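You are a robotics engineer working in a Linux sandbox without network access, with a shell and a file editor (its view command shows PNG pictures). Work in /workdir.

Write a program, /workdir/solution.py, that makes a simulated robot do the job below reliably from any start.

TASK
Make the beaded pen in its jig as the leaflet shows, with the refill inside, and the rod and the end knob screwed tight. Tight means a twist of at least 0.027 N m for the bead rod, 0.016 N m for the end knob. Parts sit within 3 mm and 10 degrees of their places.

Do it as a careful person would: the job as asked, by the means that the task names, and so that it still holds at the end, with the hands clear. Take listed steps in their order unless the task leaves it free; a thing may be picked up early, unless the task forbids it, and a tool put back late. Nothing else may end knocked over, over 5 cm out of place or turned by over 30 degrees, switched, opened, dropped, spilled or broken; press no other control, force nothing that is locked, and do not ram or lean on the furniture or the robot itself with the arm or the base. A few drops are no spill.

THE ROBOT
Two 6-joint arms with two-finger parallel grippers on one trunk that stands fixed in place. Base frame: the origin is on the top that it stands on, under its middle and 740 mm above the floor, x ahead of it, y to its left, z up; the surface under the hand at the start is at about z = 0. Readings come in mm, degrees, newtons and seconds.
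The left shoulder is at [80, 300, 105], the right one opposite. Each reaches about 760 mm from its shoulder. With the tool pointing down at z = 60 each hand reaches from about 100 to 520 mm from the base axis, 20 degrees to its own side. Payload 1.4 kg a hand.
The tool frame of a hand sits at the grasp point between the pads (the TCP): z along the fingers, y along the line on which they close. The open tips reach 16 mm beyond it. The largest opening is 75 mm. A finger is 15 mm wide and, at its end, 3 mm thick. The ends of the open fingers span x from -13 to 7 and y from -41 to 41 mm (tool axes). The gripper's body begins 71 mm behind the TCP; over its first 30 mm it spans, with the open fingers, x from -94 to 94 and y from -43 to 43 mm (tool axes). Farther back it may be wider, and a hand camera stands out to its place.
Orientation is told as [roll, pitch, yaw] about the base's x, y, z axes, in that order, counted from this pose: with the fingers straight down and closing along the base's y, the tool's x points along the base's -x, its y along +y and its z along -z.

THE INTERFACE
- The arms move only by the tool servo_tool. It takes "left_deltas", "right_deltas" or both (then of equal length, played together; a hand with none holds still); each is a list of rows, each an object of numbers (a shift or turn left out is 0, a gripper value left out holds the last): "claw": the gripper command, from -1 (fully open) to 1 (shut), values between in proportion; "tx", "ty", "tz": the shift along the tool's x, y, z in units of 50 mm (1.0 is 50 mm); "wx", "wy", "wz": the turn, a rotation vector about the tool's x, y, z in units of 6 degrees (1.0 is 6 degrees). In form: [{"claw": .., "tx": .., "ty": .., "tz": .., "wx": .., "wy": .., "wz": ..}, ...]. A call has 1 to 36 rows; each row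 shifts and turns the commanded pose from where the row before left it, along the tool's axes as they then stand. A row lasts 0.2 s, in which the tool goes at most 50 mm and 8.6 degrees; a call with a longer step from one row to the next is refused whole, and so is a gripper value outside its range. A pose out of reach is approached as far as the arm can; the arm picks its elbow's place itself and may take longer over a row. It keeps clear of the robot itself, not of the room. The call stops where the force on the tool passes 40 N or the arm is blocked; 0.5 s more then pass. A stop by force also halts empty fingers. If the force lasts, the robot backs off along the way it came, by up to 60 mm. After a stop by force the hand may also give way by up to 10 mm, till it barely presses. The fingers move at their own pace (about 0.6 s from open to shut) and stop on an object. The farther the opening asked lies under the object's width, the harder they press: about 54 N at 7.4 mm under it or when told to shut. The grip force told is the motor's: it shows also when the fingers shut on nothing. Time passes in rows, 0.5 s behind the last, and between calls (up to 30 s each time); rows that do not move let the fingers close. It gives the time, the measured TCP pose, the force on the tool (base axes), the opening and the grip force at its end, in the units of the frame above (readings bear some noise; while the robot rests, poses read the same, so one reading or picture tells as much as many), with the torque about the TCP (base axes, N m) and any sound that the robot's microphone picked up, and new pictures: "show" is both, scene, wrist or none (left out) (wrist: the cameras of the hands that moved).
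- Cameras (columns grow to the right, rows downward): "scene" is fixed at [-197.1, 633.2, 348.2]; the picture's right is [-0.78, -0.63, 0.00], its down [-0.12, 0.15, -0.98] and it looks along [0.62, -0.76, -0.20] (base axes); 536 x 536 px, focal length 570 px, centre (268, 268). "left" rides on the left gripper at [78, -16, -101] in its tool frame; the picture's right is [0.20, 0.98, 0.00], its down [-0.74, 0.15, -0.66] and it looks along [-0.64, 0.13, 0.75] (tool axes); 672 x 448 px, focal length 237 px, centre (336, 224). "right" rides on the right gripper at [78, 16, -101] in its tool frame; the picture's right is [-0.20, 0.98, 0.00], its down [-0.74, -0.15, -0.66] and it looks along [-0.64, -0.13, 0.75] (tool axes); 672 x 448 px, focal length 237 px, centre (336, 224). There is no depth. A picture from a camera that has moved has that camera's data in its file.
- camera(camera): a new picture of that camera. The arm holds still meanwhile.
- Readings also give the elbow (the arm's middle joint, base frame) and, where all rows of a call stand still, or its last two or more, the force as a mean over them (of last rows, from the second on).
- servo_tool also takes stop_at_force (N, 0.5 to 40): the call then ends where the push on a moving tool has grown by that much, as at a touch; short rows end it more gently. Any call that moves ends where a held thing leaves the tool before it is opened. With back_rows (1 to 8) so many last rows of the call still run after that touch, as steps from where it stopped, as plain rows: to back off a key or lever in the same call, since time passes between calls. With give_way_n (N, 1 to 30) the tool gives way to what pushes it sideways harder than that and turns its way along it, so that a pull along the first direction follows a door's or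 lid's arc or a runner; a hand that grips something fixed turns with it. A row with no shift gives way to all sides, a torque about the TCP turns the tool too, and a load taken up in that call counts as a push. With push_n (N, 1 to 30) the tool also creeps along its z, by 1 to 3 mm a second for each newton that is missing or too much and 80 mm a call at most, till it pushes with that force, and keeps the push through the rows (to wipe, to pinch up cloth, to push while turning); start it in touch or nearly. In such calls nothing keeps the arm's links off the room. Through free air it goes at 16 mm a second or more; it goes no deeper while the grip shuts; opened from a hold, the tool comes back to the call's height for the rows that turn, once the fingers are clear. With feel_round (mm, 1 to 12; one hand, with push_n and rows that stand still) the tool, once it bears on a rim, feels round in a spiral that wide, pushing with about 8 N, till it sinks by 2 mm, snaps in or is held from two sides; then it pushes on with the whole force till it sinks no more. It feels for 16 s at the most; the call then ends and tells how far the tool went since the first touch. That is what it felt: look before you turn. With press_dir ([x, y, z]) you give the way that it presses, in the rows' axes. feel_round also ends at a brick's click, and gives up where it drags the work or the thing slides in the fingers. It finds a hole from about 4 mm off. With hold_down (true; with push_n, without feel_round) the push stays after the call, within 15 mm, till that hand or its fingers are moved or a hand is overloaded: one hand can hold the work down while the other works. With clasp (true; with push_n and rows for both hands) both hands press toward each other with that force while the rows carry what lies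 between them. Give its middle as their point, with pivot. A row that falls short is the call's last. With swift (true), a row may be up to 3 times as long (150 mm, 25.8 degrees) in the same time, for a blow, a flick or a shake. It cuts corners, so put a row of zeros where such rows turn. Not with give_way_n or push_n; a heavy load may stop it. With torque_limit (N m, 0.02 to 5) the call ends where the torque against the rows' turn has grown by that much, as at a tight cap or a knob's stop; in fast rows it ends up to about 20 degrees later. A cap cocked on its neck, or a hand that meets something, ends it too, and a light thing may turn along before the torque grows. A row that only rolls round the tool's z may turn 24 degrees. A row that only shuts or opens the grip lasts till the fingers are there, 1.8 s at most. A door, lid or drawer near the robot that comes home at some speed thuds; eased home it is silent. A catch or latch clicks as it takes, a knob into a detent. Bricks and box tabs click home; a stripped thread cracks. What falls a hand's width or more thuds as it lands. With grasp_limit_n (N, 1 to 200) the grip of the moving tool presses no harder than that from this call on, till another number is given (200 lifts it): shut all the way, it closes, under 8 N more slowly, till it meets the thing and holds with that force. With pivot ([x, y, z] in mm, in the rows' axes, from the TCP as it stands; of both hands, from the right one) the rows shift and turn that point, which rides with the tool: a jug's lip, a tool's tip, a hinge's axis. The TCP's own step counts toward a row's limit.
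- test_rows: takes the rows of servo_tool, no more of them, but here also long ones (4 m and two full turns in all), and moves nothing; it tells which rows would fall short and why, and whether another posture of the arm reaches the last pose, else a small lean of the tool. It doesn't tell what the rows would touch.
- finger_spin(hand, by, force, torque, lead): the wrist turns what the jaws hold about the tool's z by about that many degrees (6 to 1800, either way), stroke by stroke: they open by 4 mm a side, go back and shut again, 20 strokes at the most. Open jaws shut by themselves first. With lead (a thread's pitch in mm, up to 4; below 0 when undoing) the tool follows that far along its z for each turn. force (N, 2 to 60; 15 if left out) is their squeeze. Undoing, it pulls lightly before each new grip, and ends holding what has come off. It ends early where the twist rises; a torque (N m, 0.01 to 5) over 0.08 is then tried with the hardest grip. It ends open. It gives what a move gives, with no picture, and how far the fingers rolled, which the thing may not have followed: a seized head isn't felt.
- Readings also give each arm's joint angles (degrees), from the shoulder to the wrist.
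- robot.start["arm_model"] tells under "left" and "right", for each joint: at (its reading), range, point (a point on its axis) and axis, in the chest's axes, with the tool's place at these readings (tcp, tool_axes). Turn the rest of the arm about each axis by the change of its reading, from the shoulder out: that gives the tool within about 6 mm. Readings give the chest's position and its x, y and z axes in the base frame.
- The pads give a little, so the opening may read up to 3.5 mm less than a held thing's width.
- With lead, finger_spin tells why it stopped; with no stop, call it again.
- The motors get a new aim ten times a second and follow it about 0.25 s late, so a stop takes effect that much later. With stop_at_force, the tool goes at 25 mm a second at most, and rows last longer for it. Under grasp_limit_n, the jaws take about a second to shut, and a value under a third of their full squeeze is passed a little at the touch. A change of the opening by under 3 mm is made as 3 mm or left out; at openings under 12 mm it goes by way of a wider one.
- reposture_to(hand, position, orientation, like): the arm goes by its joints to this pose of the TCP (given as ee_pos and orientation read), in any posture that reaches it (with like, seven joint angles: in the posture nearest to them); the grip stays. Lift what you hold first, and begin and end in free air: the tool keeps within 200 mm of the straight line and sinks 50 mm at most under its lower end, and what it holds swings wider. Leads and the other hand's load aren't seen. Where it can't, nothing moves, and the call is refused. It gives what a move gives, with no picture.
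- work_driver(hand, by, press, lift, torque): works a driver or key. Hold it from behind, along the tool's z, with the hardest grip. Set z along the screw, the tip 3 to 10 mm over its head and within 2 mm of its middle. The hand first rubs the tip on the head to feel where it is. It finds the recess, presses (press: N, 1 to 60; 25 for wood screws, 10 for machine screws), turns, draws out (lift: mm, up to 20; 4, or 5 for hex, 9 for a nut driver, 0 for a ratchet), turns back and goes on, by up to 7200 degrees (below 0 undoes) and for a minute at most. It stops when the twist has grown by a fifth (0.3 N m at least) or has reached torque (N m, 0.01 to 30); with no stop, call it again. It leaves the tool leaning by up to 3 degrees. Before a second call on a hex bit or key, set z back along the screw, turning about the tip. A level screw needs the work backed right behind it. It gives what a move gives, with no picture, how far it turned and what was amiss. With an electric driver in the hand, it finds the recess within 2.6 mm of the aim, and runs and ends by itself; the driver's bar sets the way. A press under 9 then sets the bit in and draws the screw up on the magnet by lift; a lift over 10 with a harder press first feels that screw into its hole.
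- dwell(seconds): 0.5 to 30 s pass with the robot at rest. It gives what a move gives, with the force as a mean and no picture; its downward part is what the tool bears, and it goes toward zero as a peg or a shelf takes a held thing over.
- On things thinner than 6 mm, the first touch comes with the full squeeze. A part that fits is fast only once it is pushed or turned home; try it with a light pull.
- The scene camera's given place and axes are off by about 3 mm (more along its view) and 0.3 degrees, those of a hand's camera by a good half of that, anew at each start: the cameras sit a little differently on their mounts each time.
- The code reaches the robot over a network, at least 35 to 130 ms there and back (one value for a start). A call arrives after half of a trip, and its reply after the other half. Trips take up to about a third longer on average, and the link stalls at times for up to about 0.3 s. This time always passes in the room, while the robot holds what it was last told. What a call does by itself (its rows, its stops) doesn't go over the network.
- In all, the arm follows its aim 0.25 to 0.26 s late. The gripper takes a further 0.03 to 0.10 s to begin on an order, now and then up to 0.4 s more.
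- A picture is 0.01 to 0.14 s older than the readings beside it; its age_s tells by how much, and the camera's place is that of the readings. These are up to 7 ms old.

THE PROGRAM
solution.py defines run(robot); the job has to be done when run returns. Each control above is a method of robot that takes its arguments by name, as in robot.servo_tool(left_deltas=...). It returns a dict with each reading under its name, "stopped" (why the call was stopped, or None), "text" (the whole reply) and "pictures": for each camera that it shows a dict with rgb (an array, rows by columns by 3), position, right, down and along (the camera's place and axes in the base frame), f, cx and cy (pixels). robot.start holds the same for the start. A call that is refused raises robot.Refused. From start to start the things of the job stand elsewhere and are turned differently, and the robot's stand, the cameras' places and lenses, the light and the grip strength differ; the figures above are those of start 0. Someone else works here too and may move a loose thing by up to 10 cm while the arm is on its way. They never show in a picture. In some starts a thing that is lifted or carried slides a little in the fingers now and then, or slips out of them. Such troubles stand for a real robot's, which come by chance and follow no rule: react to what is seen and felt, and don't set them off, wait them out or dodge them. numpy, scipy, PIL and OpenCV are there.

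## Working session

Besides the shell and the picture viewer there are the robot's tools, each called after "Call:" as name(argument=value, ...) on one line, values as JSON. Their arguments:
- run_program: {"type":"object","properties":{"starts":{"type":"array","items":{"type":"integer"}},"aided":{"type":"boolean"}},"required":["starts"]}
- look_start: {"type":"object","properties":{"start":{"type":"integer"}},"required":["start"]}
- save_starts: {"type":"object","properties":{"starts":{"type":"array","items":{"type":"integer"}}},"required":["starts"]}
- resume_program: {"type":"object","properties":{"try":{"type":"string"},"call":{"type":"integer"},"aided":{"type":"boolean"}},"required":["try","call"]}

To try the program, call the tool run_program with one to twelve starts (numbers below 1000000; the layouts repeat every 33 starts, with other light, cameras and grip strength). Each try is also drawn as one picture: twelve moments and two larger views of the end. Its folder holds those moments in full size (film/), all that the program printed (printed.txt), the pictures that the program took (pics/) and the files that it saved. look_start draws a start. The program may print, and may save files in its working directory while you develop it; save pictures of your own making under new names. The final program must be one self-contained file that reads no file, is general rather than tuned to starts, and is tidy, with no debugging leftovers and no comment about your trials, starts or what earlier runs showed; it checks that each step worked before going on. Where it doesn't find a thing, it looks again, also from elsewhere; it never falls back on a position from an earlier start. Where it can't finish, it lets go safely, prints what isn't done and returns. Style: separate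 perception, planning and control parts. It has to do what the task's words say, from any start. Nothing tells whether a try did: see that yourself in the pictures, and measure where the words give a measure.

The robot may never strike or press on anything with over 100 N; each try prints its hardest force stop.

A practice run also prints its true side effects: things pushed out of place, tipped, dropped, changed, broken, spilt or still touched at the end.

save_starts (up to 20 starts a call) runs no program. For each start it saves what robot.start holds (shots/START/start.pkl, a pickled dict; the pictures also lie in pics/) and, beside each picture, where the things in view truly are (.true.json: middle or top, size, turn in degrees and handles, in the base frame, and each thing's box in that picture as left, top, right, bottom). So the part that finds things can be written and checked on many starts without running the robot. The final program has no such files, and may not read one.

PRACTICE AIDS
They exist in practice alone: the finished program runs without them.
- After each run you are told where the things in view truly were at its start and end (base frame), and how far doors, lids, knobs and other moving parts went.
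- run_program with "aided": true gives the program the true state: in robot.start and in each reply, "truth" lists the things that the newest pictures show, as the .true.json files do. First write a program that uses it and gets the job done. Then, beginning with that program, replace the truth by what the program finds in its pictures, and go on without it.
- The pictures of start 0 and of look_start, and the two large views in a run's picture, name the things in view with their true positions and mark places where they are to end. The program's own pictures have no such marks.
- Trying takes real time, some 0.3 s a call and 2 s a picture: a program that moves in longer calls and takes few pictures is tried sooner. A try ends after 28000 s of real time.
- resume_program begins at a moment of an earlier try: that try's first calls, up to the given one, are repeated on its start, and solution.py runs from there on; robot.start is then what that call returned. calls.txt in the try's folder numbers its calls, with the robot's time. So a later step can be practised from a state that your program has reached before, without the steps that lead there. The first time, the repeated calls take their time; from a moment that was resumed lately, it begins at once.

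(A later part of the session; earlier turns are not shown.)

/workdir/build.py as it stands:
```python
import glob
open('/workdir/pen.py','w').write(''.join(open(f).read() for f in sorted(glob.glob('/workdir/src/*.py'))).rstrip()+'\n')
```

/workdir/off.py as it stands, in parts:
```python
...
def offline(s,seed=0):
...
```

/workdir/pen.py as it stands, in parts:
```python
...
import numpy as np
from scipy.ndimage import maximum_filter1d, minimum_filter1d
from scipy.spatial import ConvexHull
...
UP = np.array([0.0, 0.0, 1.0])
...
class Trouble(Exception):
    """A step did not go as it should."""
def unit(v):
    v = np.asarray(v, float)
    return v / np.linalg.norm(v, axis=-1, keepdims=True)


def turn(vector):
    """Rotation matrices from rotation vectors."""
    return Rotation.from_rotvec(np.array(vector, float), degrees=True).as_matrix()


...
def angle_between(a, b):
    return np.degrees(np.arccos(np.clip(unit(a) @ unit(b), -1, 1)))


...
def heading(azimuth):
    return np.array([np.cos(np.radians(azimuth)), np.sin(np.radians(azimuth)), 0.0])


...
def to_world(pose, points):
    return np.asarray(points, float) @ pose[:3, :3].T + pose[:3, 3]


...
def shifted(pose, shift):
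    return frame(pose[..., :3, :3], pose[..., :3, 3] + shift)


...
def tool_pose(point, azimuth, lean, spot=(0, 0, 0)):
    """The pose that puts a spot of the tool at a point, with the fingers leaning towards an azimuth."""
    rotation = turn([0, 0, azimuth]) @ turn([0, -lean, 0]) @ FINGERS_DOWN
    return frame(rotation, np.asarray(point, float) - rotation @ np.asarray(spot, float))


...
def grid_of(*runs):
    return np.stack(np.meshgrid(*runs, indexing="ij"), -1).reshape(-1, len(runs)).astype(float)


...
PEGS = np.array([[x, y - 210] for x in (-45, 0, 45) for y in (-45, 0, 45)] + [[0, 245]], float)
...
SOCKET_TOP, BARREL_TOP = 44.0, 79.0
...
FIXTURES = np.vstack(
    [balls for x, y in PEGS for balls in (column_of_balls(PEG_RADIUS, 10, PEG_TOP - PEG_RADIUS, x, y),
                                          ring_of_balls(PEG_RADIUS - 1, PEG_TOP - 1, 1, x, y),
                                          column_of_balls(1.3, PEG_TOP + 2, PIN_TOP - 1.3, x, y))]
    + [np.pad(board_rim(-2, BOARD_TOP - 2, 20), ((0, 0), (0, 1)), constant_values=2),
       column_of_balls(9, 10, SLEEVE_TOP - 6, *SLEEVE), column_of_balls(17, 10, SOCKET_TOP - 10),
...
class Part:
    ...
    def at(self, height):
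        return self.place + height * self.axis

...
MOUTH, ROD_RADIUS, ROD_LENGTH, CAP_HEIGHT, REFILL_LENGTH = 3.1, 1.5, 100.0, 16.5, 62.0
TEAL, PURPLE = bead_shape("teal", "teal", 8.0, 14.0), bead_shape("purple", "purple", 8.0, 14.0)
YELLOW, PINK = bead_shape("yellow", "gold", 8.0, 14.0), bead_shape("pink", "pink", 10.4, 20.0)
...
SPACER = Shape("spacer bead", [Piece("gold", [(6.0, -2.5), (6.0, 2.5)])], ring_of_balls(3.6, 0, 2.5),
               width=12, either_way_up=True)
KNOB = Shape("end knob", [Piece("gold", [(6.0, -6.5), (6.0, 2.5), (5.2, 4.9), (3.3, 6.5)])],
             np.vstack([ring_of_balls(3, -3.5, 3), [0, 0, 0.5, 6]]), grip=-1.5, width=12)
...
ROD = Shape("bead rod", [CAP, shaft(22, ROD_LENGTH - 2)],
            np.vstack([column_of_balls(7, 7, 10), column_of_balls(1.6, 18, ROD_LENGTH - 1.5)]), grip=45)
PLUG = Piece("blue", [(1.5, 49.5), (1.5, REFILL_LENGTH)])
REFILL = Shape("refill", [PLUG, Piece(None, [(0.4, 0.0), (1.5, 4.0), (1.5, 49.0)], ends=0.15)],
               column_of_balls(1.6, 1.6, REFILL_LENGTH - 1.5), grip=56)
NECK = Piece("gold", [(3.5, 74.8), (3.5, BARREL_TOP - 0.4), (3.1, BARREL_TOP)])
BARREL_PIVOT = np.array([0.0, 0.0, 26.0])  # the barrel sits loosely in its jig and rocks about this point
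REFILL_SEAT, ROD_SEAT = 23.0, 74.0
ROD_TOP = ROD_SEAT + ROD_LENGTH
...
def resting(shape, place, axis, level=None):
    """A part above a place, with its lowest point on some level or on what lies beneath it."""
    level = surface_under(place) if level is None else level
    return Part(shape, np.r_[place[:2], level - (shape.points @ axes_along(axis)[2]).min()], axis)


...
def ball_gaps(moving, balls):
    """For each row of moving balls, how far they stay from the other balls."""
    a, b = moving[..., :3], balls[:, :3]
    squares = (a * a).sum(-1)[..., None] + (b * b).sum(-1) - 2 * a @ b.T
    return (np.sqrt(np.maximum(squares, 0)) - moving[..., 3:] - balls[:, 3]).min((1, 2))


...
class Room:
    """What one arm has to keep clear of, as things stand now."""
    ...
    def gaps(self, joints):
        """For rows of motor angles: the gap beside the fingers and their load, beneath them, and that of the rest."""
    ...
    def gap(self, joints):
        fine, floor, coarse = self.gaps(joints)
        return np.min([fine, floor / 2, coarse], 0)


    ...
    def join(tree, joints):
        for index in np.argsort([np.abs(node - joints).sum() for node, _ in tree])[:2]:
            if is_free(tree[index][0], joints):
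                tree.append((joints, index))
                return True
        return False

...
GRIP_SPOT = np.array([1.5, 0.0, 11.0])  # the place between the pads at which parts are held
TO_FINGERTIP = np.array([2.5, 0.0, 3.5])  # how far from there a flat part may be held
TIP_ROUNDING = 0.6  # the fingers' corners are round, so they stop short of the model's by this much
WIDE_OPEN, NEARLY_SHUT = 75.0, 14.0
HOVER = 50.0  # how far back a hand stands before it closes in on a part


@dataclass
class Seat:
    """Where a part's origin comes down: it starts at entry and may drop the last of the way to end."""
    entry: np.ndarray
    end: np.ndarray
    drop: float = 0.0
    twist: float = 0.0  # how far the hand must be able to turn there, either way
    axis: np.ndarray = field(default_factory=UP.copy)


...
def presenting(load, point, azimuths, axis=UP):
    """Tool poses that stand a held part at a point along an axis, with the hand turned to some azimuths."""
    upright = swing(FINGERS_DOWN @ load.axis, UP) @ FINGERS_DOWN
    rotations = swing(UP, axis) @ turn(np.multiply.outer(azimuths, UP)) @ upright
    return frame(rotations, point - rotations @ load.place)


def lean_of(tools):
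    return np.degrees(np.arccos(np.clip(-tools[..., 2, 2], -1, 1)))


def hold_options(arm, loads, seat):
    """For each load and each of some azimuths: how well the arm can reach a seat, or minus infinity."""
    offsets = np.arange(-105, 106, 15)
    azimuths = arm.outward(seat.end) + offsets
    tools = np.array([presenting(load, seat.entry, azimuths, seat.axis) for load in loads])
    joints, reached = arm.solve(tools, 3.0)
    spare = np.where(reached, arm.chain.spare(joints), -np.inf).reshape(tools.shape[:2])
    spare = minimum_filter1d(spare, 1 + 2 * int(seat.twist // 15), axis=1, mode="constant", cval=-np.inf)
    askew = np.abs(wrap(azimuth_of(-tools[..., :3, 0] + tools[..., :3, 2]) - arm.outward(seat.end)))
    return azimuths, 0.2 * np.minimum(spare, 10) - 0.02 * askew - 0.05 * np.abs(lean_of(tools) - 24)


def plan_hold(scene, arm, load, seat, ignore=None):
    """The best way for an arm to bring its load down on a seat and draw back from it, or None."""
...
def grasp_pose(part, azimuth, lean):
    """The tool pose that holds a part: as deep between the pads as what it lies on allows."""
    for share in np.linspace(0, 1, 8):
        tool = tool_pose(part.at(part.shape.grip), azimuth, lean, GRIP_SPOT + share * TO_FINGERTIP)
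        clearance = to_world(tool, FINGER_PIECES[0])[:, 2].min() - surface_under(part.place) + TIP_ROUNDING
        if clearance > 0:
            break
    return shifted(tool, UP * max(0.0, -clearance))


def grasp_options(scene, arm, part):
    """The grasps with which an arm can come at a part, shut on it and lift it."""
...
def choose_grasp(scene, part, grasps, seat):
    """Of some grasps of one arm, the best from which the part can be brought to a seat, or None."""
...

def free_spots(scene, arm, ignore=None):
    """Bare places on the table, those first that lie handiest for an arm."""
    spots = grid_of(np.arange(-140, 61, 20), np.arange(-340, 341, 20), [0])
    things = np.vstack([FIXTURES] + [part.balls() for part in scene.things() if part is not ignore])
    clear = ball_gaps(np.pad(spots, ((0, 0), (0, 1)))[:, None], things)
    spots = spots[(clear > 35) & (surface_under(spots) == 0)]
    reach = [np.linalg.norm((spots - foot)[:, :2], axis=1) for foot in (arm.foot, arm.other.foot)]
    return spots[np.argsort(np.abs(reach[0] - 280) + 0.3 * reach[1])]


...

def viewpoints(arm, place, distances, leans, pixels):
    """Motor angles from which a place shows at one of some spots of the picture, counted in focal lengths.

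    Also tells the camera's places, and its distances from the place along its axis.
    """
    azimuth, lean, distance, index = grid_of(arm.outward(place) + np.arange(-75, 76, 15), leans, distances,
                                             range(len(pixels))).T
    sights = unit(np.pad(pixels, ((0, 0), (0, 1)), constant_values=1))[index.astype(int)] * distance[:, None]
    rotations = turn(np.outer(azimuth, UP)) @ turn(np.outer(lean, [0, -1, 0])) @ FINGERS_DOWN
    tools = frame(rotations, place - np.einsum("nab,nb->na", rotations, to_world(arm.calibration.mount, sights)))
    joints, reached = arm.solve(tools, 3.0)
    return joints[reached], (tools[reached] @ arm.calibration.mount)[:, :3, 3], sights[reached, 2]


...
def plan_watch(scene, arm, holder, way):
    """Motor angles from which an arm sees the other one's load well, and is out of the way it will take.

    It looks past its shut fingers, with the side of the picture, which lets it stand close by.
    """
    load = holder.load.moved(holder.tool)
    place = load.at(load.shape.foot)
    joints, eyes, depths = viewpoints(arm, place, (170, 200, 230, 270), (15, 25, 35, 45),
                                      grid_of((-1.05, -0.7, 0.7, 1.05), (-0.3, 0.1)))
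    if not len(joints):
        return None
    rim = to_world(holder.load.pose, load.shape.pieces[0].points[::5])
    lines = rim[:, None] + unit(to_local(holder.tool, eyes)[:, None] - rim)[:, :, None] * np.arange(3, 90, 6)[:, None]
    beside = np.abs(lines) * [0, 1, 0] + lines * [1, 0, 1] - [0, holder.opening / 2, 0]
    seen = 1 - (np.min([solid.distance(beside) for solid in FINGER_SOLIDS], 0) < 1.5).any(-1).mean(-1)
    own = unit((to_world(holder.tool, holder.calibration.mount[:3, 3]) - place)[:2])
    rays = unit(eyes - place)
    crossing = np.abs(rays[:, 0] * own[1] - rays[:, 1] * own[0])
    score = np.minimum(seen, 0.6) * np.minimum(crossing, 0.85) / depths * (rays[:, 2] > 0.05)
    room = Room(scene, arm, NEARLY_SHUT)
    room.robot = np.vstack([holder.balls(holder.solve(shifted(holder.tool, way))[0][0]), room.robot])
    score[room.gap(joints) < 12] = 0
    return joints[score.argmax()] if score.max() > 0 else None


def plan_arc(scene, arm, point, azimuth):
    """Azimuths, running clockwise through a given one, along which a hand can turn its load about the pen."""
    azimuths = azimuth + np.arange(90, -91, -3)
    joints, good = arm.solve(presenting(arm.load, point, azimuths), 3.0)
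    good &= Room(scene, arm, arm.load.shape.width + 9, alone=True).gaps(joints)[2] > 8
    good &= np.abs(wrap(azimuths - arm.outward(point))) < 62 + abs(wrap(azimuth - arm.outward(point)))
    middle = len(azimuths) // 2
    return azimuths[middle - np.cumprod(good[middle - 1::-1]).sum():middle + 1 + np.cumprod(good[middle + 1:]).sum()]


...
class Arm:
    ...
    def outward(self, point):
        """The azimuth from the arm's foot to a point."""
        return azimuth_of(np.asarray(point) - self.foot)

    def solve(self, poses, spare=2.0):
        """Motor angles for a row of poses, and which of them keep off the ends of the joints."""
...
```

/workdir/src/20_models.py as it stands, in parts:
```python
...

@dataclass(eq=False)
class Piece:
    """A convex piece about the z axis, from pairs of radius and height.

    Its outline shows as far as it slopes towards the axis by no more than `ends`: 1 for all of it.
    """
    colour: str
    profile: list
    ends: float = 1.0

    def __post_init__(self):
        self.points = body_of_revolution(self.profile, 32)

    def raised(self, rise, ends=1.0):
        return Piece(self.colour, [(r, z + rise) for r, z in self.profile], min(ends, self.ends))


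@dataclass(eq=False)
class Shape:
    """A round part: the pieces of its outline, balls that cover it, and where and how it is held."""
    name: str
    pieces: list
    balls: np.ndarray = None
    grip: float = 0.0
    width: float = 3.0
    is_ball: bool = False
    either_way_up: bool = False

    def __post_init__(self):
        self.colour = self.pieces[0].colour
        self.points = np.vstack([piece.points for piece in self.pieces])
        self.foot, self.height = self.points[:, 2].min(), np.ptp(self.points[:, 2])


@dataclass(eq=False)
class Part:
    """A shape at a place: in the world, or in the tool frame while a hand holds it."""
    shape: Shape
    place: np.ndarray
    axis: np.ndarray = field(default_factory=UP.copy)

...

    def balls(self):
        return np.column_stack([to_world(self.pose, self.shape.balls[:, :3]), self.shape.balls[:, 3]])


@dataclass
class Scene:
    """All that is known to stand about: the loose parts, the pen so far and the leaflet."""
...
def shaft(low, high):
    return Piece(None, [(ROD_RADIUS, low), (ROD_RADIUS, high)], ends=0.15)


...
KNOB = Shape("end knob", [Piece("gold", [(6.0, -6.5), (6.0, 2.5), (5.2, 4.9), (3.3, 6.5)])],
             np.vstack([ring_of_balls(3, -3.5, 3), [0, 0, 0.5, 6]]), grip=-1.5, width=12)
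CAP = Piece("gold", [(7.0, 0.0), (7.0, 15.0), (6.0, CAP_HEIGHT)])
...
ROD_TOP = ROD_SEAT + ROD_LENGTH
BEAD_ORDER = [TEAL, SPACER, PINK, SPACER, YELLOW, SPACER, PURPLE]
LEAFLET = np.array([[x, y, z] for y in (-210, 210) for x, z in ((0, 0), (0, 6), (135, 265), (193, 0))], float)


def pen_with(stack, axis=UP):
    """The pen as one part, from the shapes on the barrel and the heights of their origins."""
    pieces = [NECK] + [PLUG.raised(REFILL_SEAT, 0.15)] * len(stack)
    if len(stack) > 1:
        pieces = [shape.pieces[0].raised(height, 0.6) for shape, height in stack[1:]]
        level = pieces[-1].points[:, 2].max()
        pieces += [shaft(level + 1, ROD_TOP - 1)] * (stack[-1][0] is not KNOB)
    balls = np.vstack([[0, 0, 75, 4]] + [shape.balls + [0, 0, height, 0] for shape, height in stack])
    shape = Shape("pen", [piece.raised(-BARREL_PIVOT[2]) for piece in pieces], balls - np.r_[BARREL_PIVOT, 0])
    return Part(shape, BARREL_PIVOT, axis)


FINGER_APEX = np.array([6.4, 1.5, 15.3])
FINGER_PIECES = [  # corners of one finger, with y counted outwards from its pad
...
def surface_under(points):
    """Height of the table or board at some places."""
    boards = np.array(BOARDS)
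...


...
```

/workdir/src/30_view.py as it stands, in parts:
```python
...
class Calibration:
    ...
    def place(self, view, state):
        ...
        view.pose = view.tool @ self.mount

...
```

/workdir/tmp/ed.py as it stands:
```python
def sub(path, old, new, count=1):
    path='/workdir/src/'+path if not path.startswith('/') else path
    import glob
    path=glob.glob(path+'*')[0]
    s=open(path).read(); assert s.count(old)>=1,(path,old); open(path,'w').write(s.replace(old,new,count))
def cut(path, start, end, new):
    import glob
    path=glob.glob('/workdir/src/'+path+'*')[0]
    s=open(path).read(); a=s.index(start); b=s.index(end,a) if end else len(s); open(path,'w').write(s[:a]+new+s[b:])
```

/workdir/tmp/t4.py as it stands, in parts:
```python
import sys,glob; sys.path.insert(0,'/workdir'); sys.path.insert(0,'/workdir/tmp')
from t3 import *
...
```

```bash
cd /workdir && cp -r src tmp/src_ctx3 && python3 - <<'E'
import sys; sys.path.insert(0,'/workdir/tmp')
from ed import *
# ---- models: steps
sub('20','grip=-1.5, width=12)','grip=2.0, width=12)')
sub('20','''BEAD_ORDER = [TEAL, SPACER, PINK, SPACER, YELLOW, SPACER, PURPLE]
''','')
cut('20','def pen_with(','FINGER_APEX =','''@dataclass
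class Thread:
    """How far a part sinks as it is screwed on, the turn that takes at most, and the squeezes to run and tighten it."""
    travel: float
    turn: float
    running: float
    tightening: float


@dataclass
class Step:
    """A step of the leaflet: a part goes on over the top of the pen, and its origin ends at some height."""
    shape: Shape
    top: float
    height: float
    thread: Thread = None

    @property
    def loose_height(self):
        return self.height + (self.thread.travel if self.thread else 0.0)


def leaflet_steps():
    steps = [Step(REFILL, BARREL_TOP, REFILL_SEAT),
             Step(ROD, REFILL_SEAT + REFILL_LENGTH, ROD_SEAT, Thread(1.5, 1200, 10, 35))]
    level = ROD_SEAT + CAP_HEIGHT
    for bead in (TEAL, SPACER, PINK, SPACER, YELLOW, SPACER, PURPLE):
        steps.append(Step(bead, ROD_TOP, level - bead.foot))
        level += bead.height
    return steps + [Step(KNOB, ROD_TOP, level - KNOB.foot, Thread(1.5, 1200, 4, 4))]


def pen_with(steps, axis=UP):
    """The pen as one part, after some steps."""
    pieces = [NECK] + [PLUG.raised(REFILL_SEAT, 0.15)] * len(steps)
    if len(steps) > 1:
        pieces = [step.shape.pieces[0].raised(step.height, 0.6) for step in steps[1:]]
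        level = pieces[-1].points[:, 2].max()
        pieces += [shaft(level + 1, ROD_TOP - 1)] * (steps[-1].shape is not KNOB)
    balls = np.vstack([[0, 0, 75, 4]] + [step.shape.balls + [0, 0, step.height, 0] for step in steps])
    shape = Shape("pen", [piece.raised(-BARREL_PIVOT[2]) for piece in pieces], balls - np.r_[BARREL_PIVOT, 0])
    return Part(shape, BARREL_PIVOT, axis)


''')
sub('20','''    def balls(self):
        return np.column_stack([to_world(self.pose, self.shape.balls[:, :3]), self.shape.balls[:, 3]])
''','''    def balls(self):
        return np.column_stack([to_world(self.pose, self.shape.balls[:, :3]), self.shape.balls[:, 3]])

    def bodies(self):
        return [to_world(self.pose, piece.points) for piece in self.shape.pieces]
''')
# ---- grasps
sub('55','''    twist: float = 0.0  # how far the hand must be able to turn there, either way
''','')
sub('55','''    spare = minimum_filter1d(spare, 1 + 2 * int(seat.twist // 15), axis=1, mode="constant", cval=-np.inf)
''','')
sub('10','from scipy.ndimage import maximum_filter1d, minimum_filter1d','from scipy.ndimage import maximum_filter1d')
sub('55','''TO_FINGERTIP = np.array([2.5, 0.0, 3.5])  # how far from there a flat part may be held
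''','')
sub('55','''HOVER = 50.0  # how far back a hand stands before it closes in on a part
''','''HOVER = 50.0  # how far back a hand stands before it closes in on a part
ENTRY_GAP = 2.5  # how far above the pen a part is lined up
''')
sub('55','''    for share in np.linspace(0, 1, 8):
        tool = tool_pose(part.at(part.shape.grip), azimuth, lean, GRIP_SPOT + share * TO_FINGERTIP)
''','''    to_fingertip = np.array([np.clip(lean / 10, -4, 2.5), 0, 3.5])
    for share in np.linspace(0, 1, 8):
        tool = tool_pose(part.at(part.shape.grip), azimuth, lean, GRIP_SPOT + share * to_fingertip)
''')
cut('55','def free_spots(','def viewpoints(','''def pen_seat(step):
    """The seat of a step on the pen; what is not screwed on may slide down the last of the way."""
    end, drop = (step.loose_height, 1.5) if step.thread else (step.height + 1, 40.0)
    return Seat((step.top + ENTRY_GAP - step.shape.foot) * UP, end * UP, drop)


def table_seats(scene, arm, shape, axes, ignore=None):
    """Seats on bare table for a part, along each of some axes, at places that lie handy for an arm."""
    spots = grid_of(np.arange(-140, 61, 20), np.arange(-340, 341, 20), [0])
    things = np.vstack([FIXTURES] + [part.balls() for part in scene.things() if part is not ignore])
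    spots = spots[(ball_gaps(np.pad(spots, ((0, 0), (0, 1)))[:, None], things) > 35) & (surface_under(spots) == 0)]
    own, other = (np.linalg.norm((spots - foot)[:, :2], axis=1) for foot in (arm.foot, arm.other.foot))
    for axis in axes:
        for reach in (290, 230):
            spot = spots[np.argmin(np.abs(own - reach) + 0.3 * other)]
            end = resting(shape, spot, turn(arm.outward(spot) * UP) @ axis)
            yield Seat(end.place + 30 * UP, end.place, 3.0, end.axis)


RESTING_AXES = [UP] + [turn(tilt * heading(azimuth + 90)) @ UP for tilt in (18, 60, 90) for azimuth in (0, 180, 90, 270)]


def plan_pick(scene, arms, part, seat):
    """The best grasp from which a part can go straight to a seat, or None."""
    grasps = [choose_grasp(scene, part, grasp_options(scene, arm, part), seat) for arm in arms]
    return max(filter(None, grasps), key=lambda grasp: grasp.score, default=None)


def plan_relay(scene, arms, part, seat):
    """A grasp and a seat on the table from which a part that lies awkwardly can go on to its seat, or None."""
    options = [(arm, grasp_options(scene, arm, part)) for arm in arms]
    others = replace(scene, parts=[thing for thing in scene.parts if thing is not part])
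    for axis in RESTING_AXES:
        for arm, grasps in options:
            for stop in table_seats(scene, arm, part.shape, [axis], part):
                grasp = choose_grasp(scene, part, grasps, stop)
                if grasp and plan_pick(others, arms, settled(Part(part.shape, stop.end, stop.axis)), seat):
                    return grasp, stop
    return None


def settled(part):
    """A part as it comes to rest when it is let go: a little tilt rights itself."""
    return resting(part.shape, part.place, UP) if angle_between(part.axis, UP) < 20 else part


''')
sub('55','''    rim = to_world(holder.load.pose, load.shape.pieces[0].points[::5])
''','''    rim = to_world(holder.load.pose, load.shape.points[load.shape.points[:, 2] < load.shape.foot + 20][::5])
''')
sub('55','''/ depths * (rays[:, 2] > 0.05)''','''/ depths
    score *= np.clip(rays[:, 2] / 0.4, 0, 1) ** 0.5  # from above, the plain table is the background''')
cut('55','def plan_arc(',None,'''def plan_side_look(scene, arm, place):
    """Motor angles for a close and nearly level look at a place on the pen, or None."""
    joints, eyes, depths = viewpoints(arm, place, (170, 200, 230, 270), (15, 25, 35, 45),
                                      grid_of((-1.05, -0.7, 0.7, 1.05), (-0.3, 0.1)))
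    if not len(joints):
        return None
    score = (1 - np.abs(unit(eyes - place)[:, 2] - 0.25)) / depths * (Room(scene, arm, NEARLY_SHUT).gap(joints) > 15)
    return joints[score.argmax()] if score.max() > 0 else None


def plan_strokes(scene, arms, step):
    """The arm, and its poses along a clockwise arc about the pen, with which a part is best screwed on."""
    plans, offsets = [], np.arange(60, -61, -3)
    for arm in arms:
        room = Room(scene, arm, step.shape.width + 9, alone=True)
        for lean in (15, 25, 35, 45):
            grip = (step.loose_height + step.shape.grip) * UP
            tools = np.array([tool_pose(grip, arm.outward(grip) + offset, lean, GRIP_SPOT) for offset in offsets])
            good = np.ones(len(tools), bool)
            for stage in (tools, shifted(tools, -HOVER * tools[:, :3, 2])):
                joints, reached = arm.solve(stage, 3.0)
                good &= reached & (room.gaps(joints)[2] > 8)
            runs = [run[good[run]] for run in np.split(np.arange(len(good)), np.flatnonzero(~good))]
            run = max(runs, key=len)
            plans.append((len(run) - 0.2 * abs(lean - 25) - 0.01 * np.linalg.norm(arm.foot), arm, tools[run]))
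    _, arm, tools = max(plans, key=lambda plan: plan[0])
    if len(tools) < 10:
        raise Trouble("no arm can turn the %s on the pen" % step.shape.name)
    return arm, tools
''')
E
python3 build.py
cat > tmp/p1.py <<'E'
import sys; sys.path.insert(0,'/workdir')
from off import *
for s in map(int,sys.argv[1:]):
    job=offline(s); sc=job.scene; steps=leaflet_steps(); out=[]; t0=time.time()
    for p in sc.parts:
        if p.shape is SPACER and p.axis[2]<.99:
            peg=PEGS[np.linalg.norm(PEGS-p.place[:2],axis=1).argmin()]; t=angle_between(p.axis,UP); p.axis=unit(np.r_[p.place[:2]-peg,0])*np.sin(np.radians(t))+UP*np.cos(np.radians(t))
    for k,st in enumerate(steps):
        sc.pen=pen_with(steps[:k]); seat=pen_seat(st)
        c=[(plan_pick(sc,job.arms,p,seat),p) for p in sc.parts if p.shape is st.shape]
        if not c: out.append('-'); continue
        g,p=max(c,key=lambda x:x[0].score if x[0] else -99); n=st.shape.name[:4]+('*' if p.axis[2]<.99 else '')
        if g is None:
            r=plan_relay(sc,job.arms,p,seat); out.append('%s RELAY %s'%(n,r and '%s t%.0f'%(r[0].arm.side[0],angle_between(r[1].axis,UP))))
        else:
            h=plan_hold(sc,g.arm,g.load,seat,p); T=presenting(g.load,seat.entry,h.azimuth); a=g.arm
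            q0=a.joints; a.joints=a.solve(shifted(T,9*UP))[0][0]; a.load=g.load; a.opening=st.shape.width
            w=plan_watch(sc,a.other,a,seat.end-seat.entry+h.short*UP); e=None
            if w is not None: r=(a.other.calibration.tools(w)[0]@a.other.calibration.mount)[:3,3]-st.top*UP; e='e%.0f/%.0f'%(90-angle_between(r,UP),np.linalg.norm(r))
            a.joints=q0; a.load=None; a.opening=75
            out.append('%s %s%.0f>%.0f s%.0f %s'%(n,a.side[0],lean_of(g.tool),lean_of(T),h.short,e))
        sc.parts.remove(p)
        if st.thread:
            sc.pen=pen_with(steps[:k+1]); a,T=plan_strokes(sc,job.arms,st); out.append('[%s %d l%.0f]'%(a.side[0],3*len(T)-3,lean_of(T[0])))
    print(s,'%.0fs'%(time.time()-t0),' | '.join(out),flush=True)
E
(OMP_NUM_THREADS=1 python3 tmp/p1.py 0 5 6 12 20 & OMP_NUM_THREADS=1 python3 tmp/p1.py 4 15 24 25 11; wait)
```

```text
0 10s refi l25>25 s6 e26/235 | bead l25>25 s0 e26/235 | [l 120 l25] | teal r25>25 s0 e27/205 | spac r25>25 s0 e19/233 | pink* r5>53 s0 e12/172 | spac r25>25 s3 e27/205 | yell l25>25 s0 e19/233 | - | purp l25>25 s0 e19/233 | end  l25>25 s0 e19/233 | [l 114 l45]
4 11s refi l25>25 s6 e26/235 | bead l25>25 s0 e26/235 | [l 120 l25] | teal l25>25 s0 e12/232 | spac l25>25 s0 e19/233 | pink l30>30 s0 e12/202 | spac r35>35 s4 e27/205 | yell l25>25 s0 e12/232 | spac r35>35 s0 e27/174 | purp l25>25 s0 e12/232 | end  l25>25 s0 e26/235 | [l 111 l45]
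5 10s refi l25>25 s6 e26/235 | bead l25>25 s0 e26/235 | [l 120 l25] | teal r25>25 s0 e19/233 | spac r25>25 s0 e19/233 | pink* l30>50 s0 e12/172 | spac r25>25 s0 e19/233 | yell* l30>52 s3 e12/172 | - | purp r25>25 s0 e19/233 | end  r25>25 s0 e19/233 | [l 114 l45]
15 10s refi l25>25 s6 e26/235 | bead l25>25 s0 e26/235 | [l 120 l25] | teal r25>25 s0 e19/233 | spac r25>25 s0 e19/233 | pink* r20>59 s0 e27/175 | spac* r25>28 s1 e27/205 | yell r25>25 s0 e19/233 | spac* r5>46 s6 e27/175 | purp l25>25 s0 e19/234 | end  l25>25 s0 e19/234 | [l 114 l45]
6 11s refi l25>25 s6 e26/235 | bead l25>25 s0 e26/235 | [l 120 l25] | teal r30>30 s0 e27/205 | spac r25>25 s0 e19/233 | pink l25>25 s0 e19/204 | spac r25>25 s0 e19/233 | yell r25>25 s0 e19/233 | spac* r10>62 s3 e27/175 | purp l20>20 s0 e19/233 | end  l25>25 s0 e19/233 | [l 114 l45]
24 11s refi l25>25 s6 e27/205 | bead l25>25 s0 e27/205 | [l 120 l25] | teal r25>25 s0 e26/235 | spac r25>25 s1 e19/233 | pink r25>25 s0 e27/205 | spac* r10>37 s3 e27/175 | yell l25>25 s0 e26/235 | spac* r15>75 s1 e27/175 | purp l25>25 s0 e26/235 | end  l25>25 s0 e19/233 | [l 114 l45]
12 13s refi l25>25 s6 e26/235 | bead l25>25 s0 e26/235 | [l 120 l25] | teal* l25>55 s0 e27/175 | spac r20>20 s0 e26/235 | pink l25>25 s0 e26/235 | spac r25>25 s3 e19/233 | yell r25>25 s0 e19/233 | spac r25>25 s0 e19/233 | purp l25>25 s0 e19/234 | end  r30>30 s0 e19/204 | [l 114 l45]
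25 13s refi l25>25 s6 e33/236 | bead l25>25 s0 e33/236 | [r 120 l25] | - | spac r25>25 s0 e20/234 | pink l25>25 s0 e26/235 | spac r25>25 s0 e20/234 | yell l25>25 s0 e26/235 | spac r20>20 s0 e19/233 | purp* r25>55 s0 e27/175 | end  l25>25 s0 e19/233 | [r 114 l45]
20 11s refi l25>25 s6 e26/235 | bead l25>25 s0 e26/235 | [l 120 l25] | teal l25>25 s0 e19/233 | spac r30>30 s0 e27/205 | - | spac r35>35 s0 e27/205 | - | spac r25>25 s0 e20/234 | purp r25>25 s0 e19/233 | end * l25>65 s0 e27/175 | [l 114 l45]
11 14s refi l25>25 s6 e26/235 | bead l25>25 s0 e26/235 | [r 120 l25] | teal r25>25 s0 e19/234 | spac r20>20 s0 e19/234 | pink r25>25 s0 e19/204 | spac r25>25 s0 e19/234 | yell l25>25 s0 e19/233 | spac r20>20 s0 e19/234 | purp r25>25 s0 e19/234 | end  r25>25 s0 e19/234 | [r 114 l45]
```

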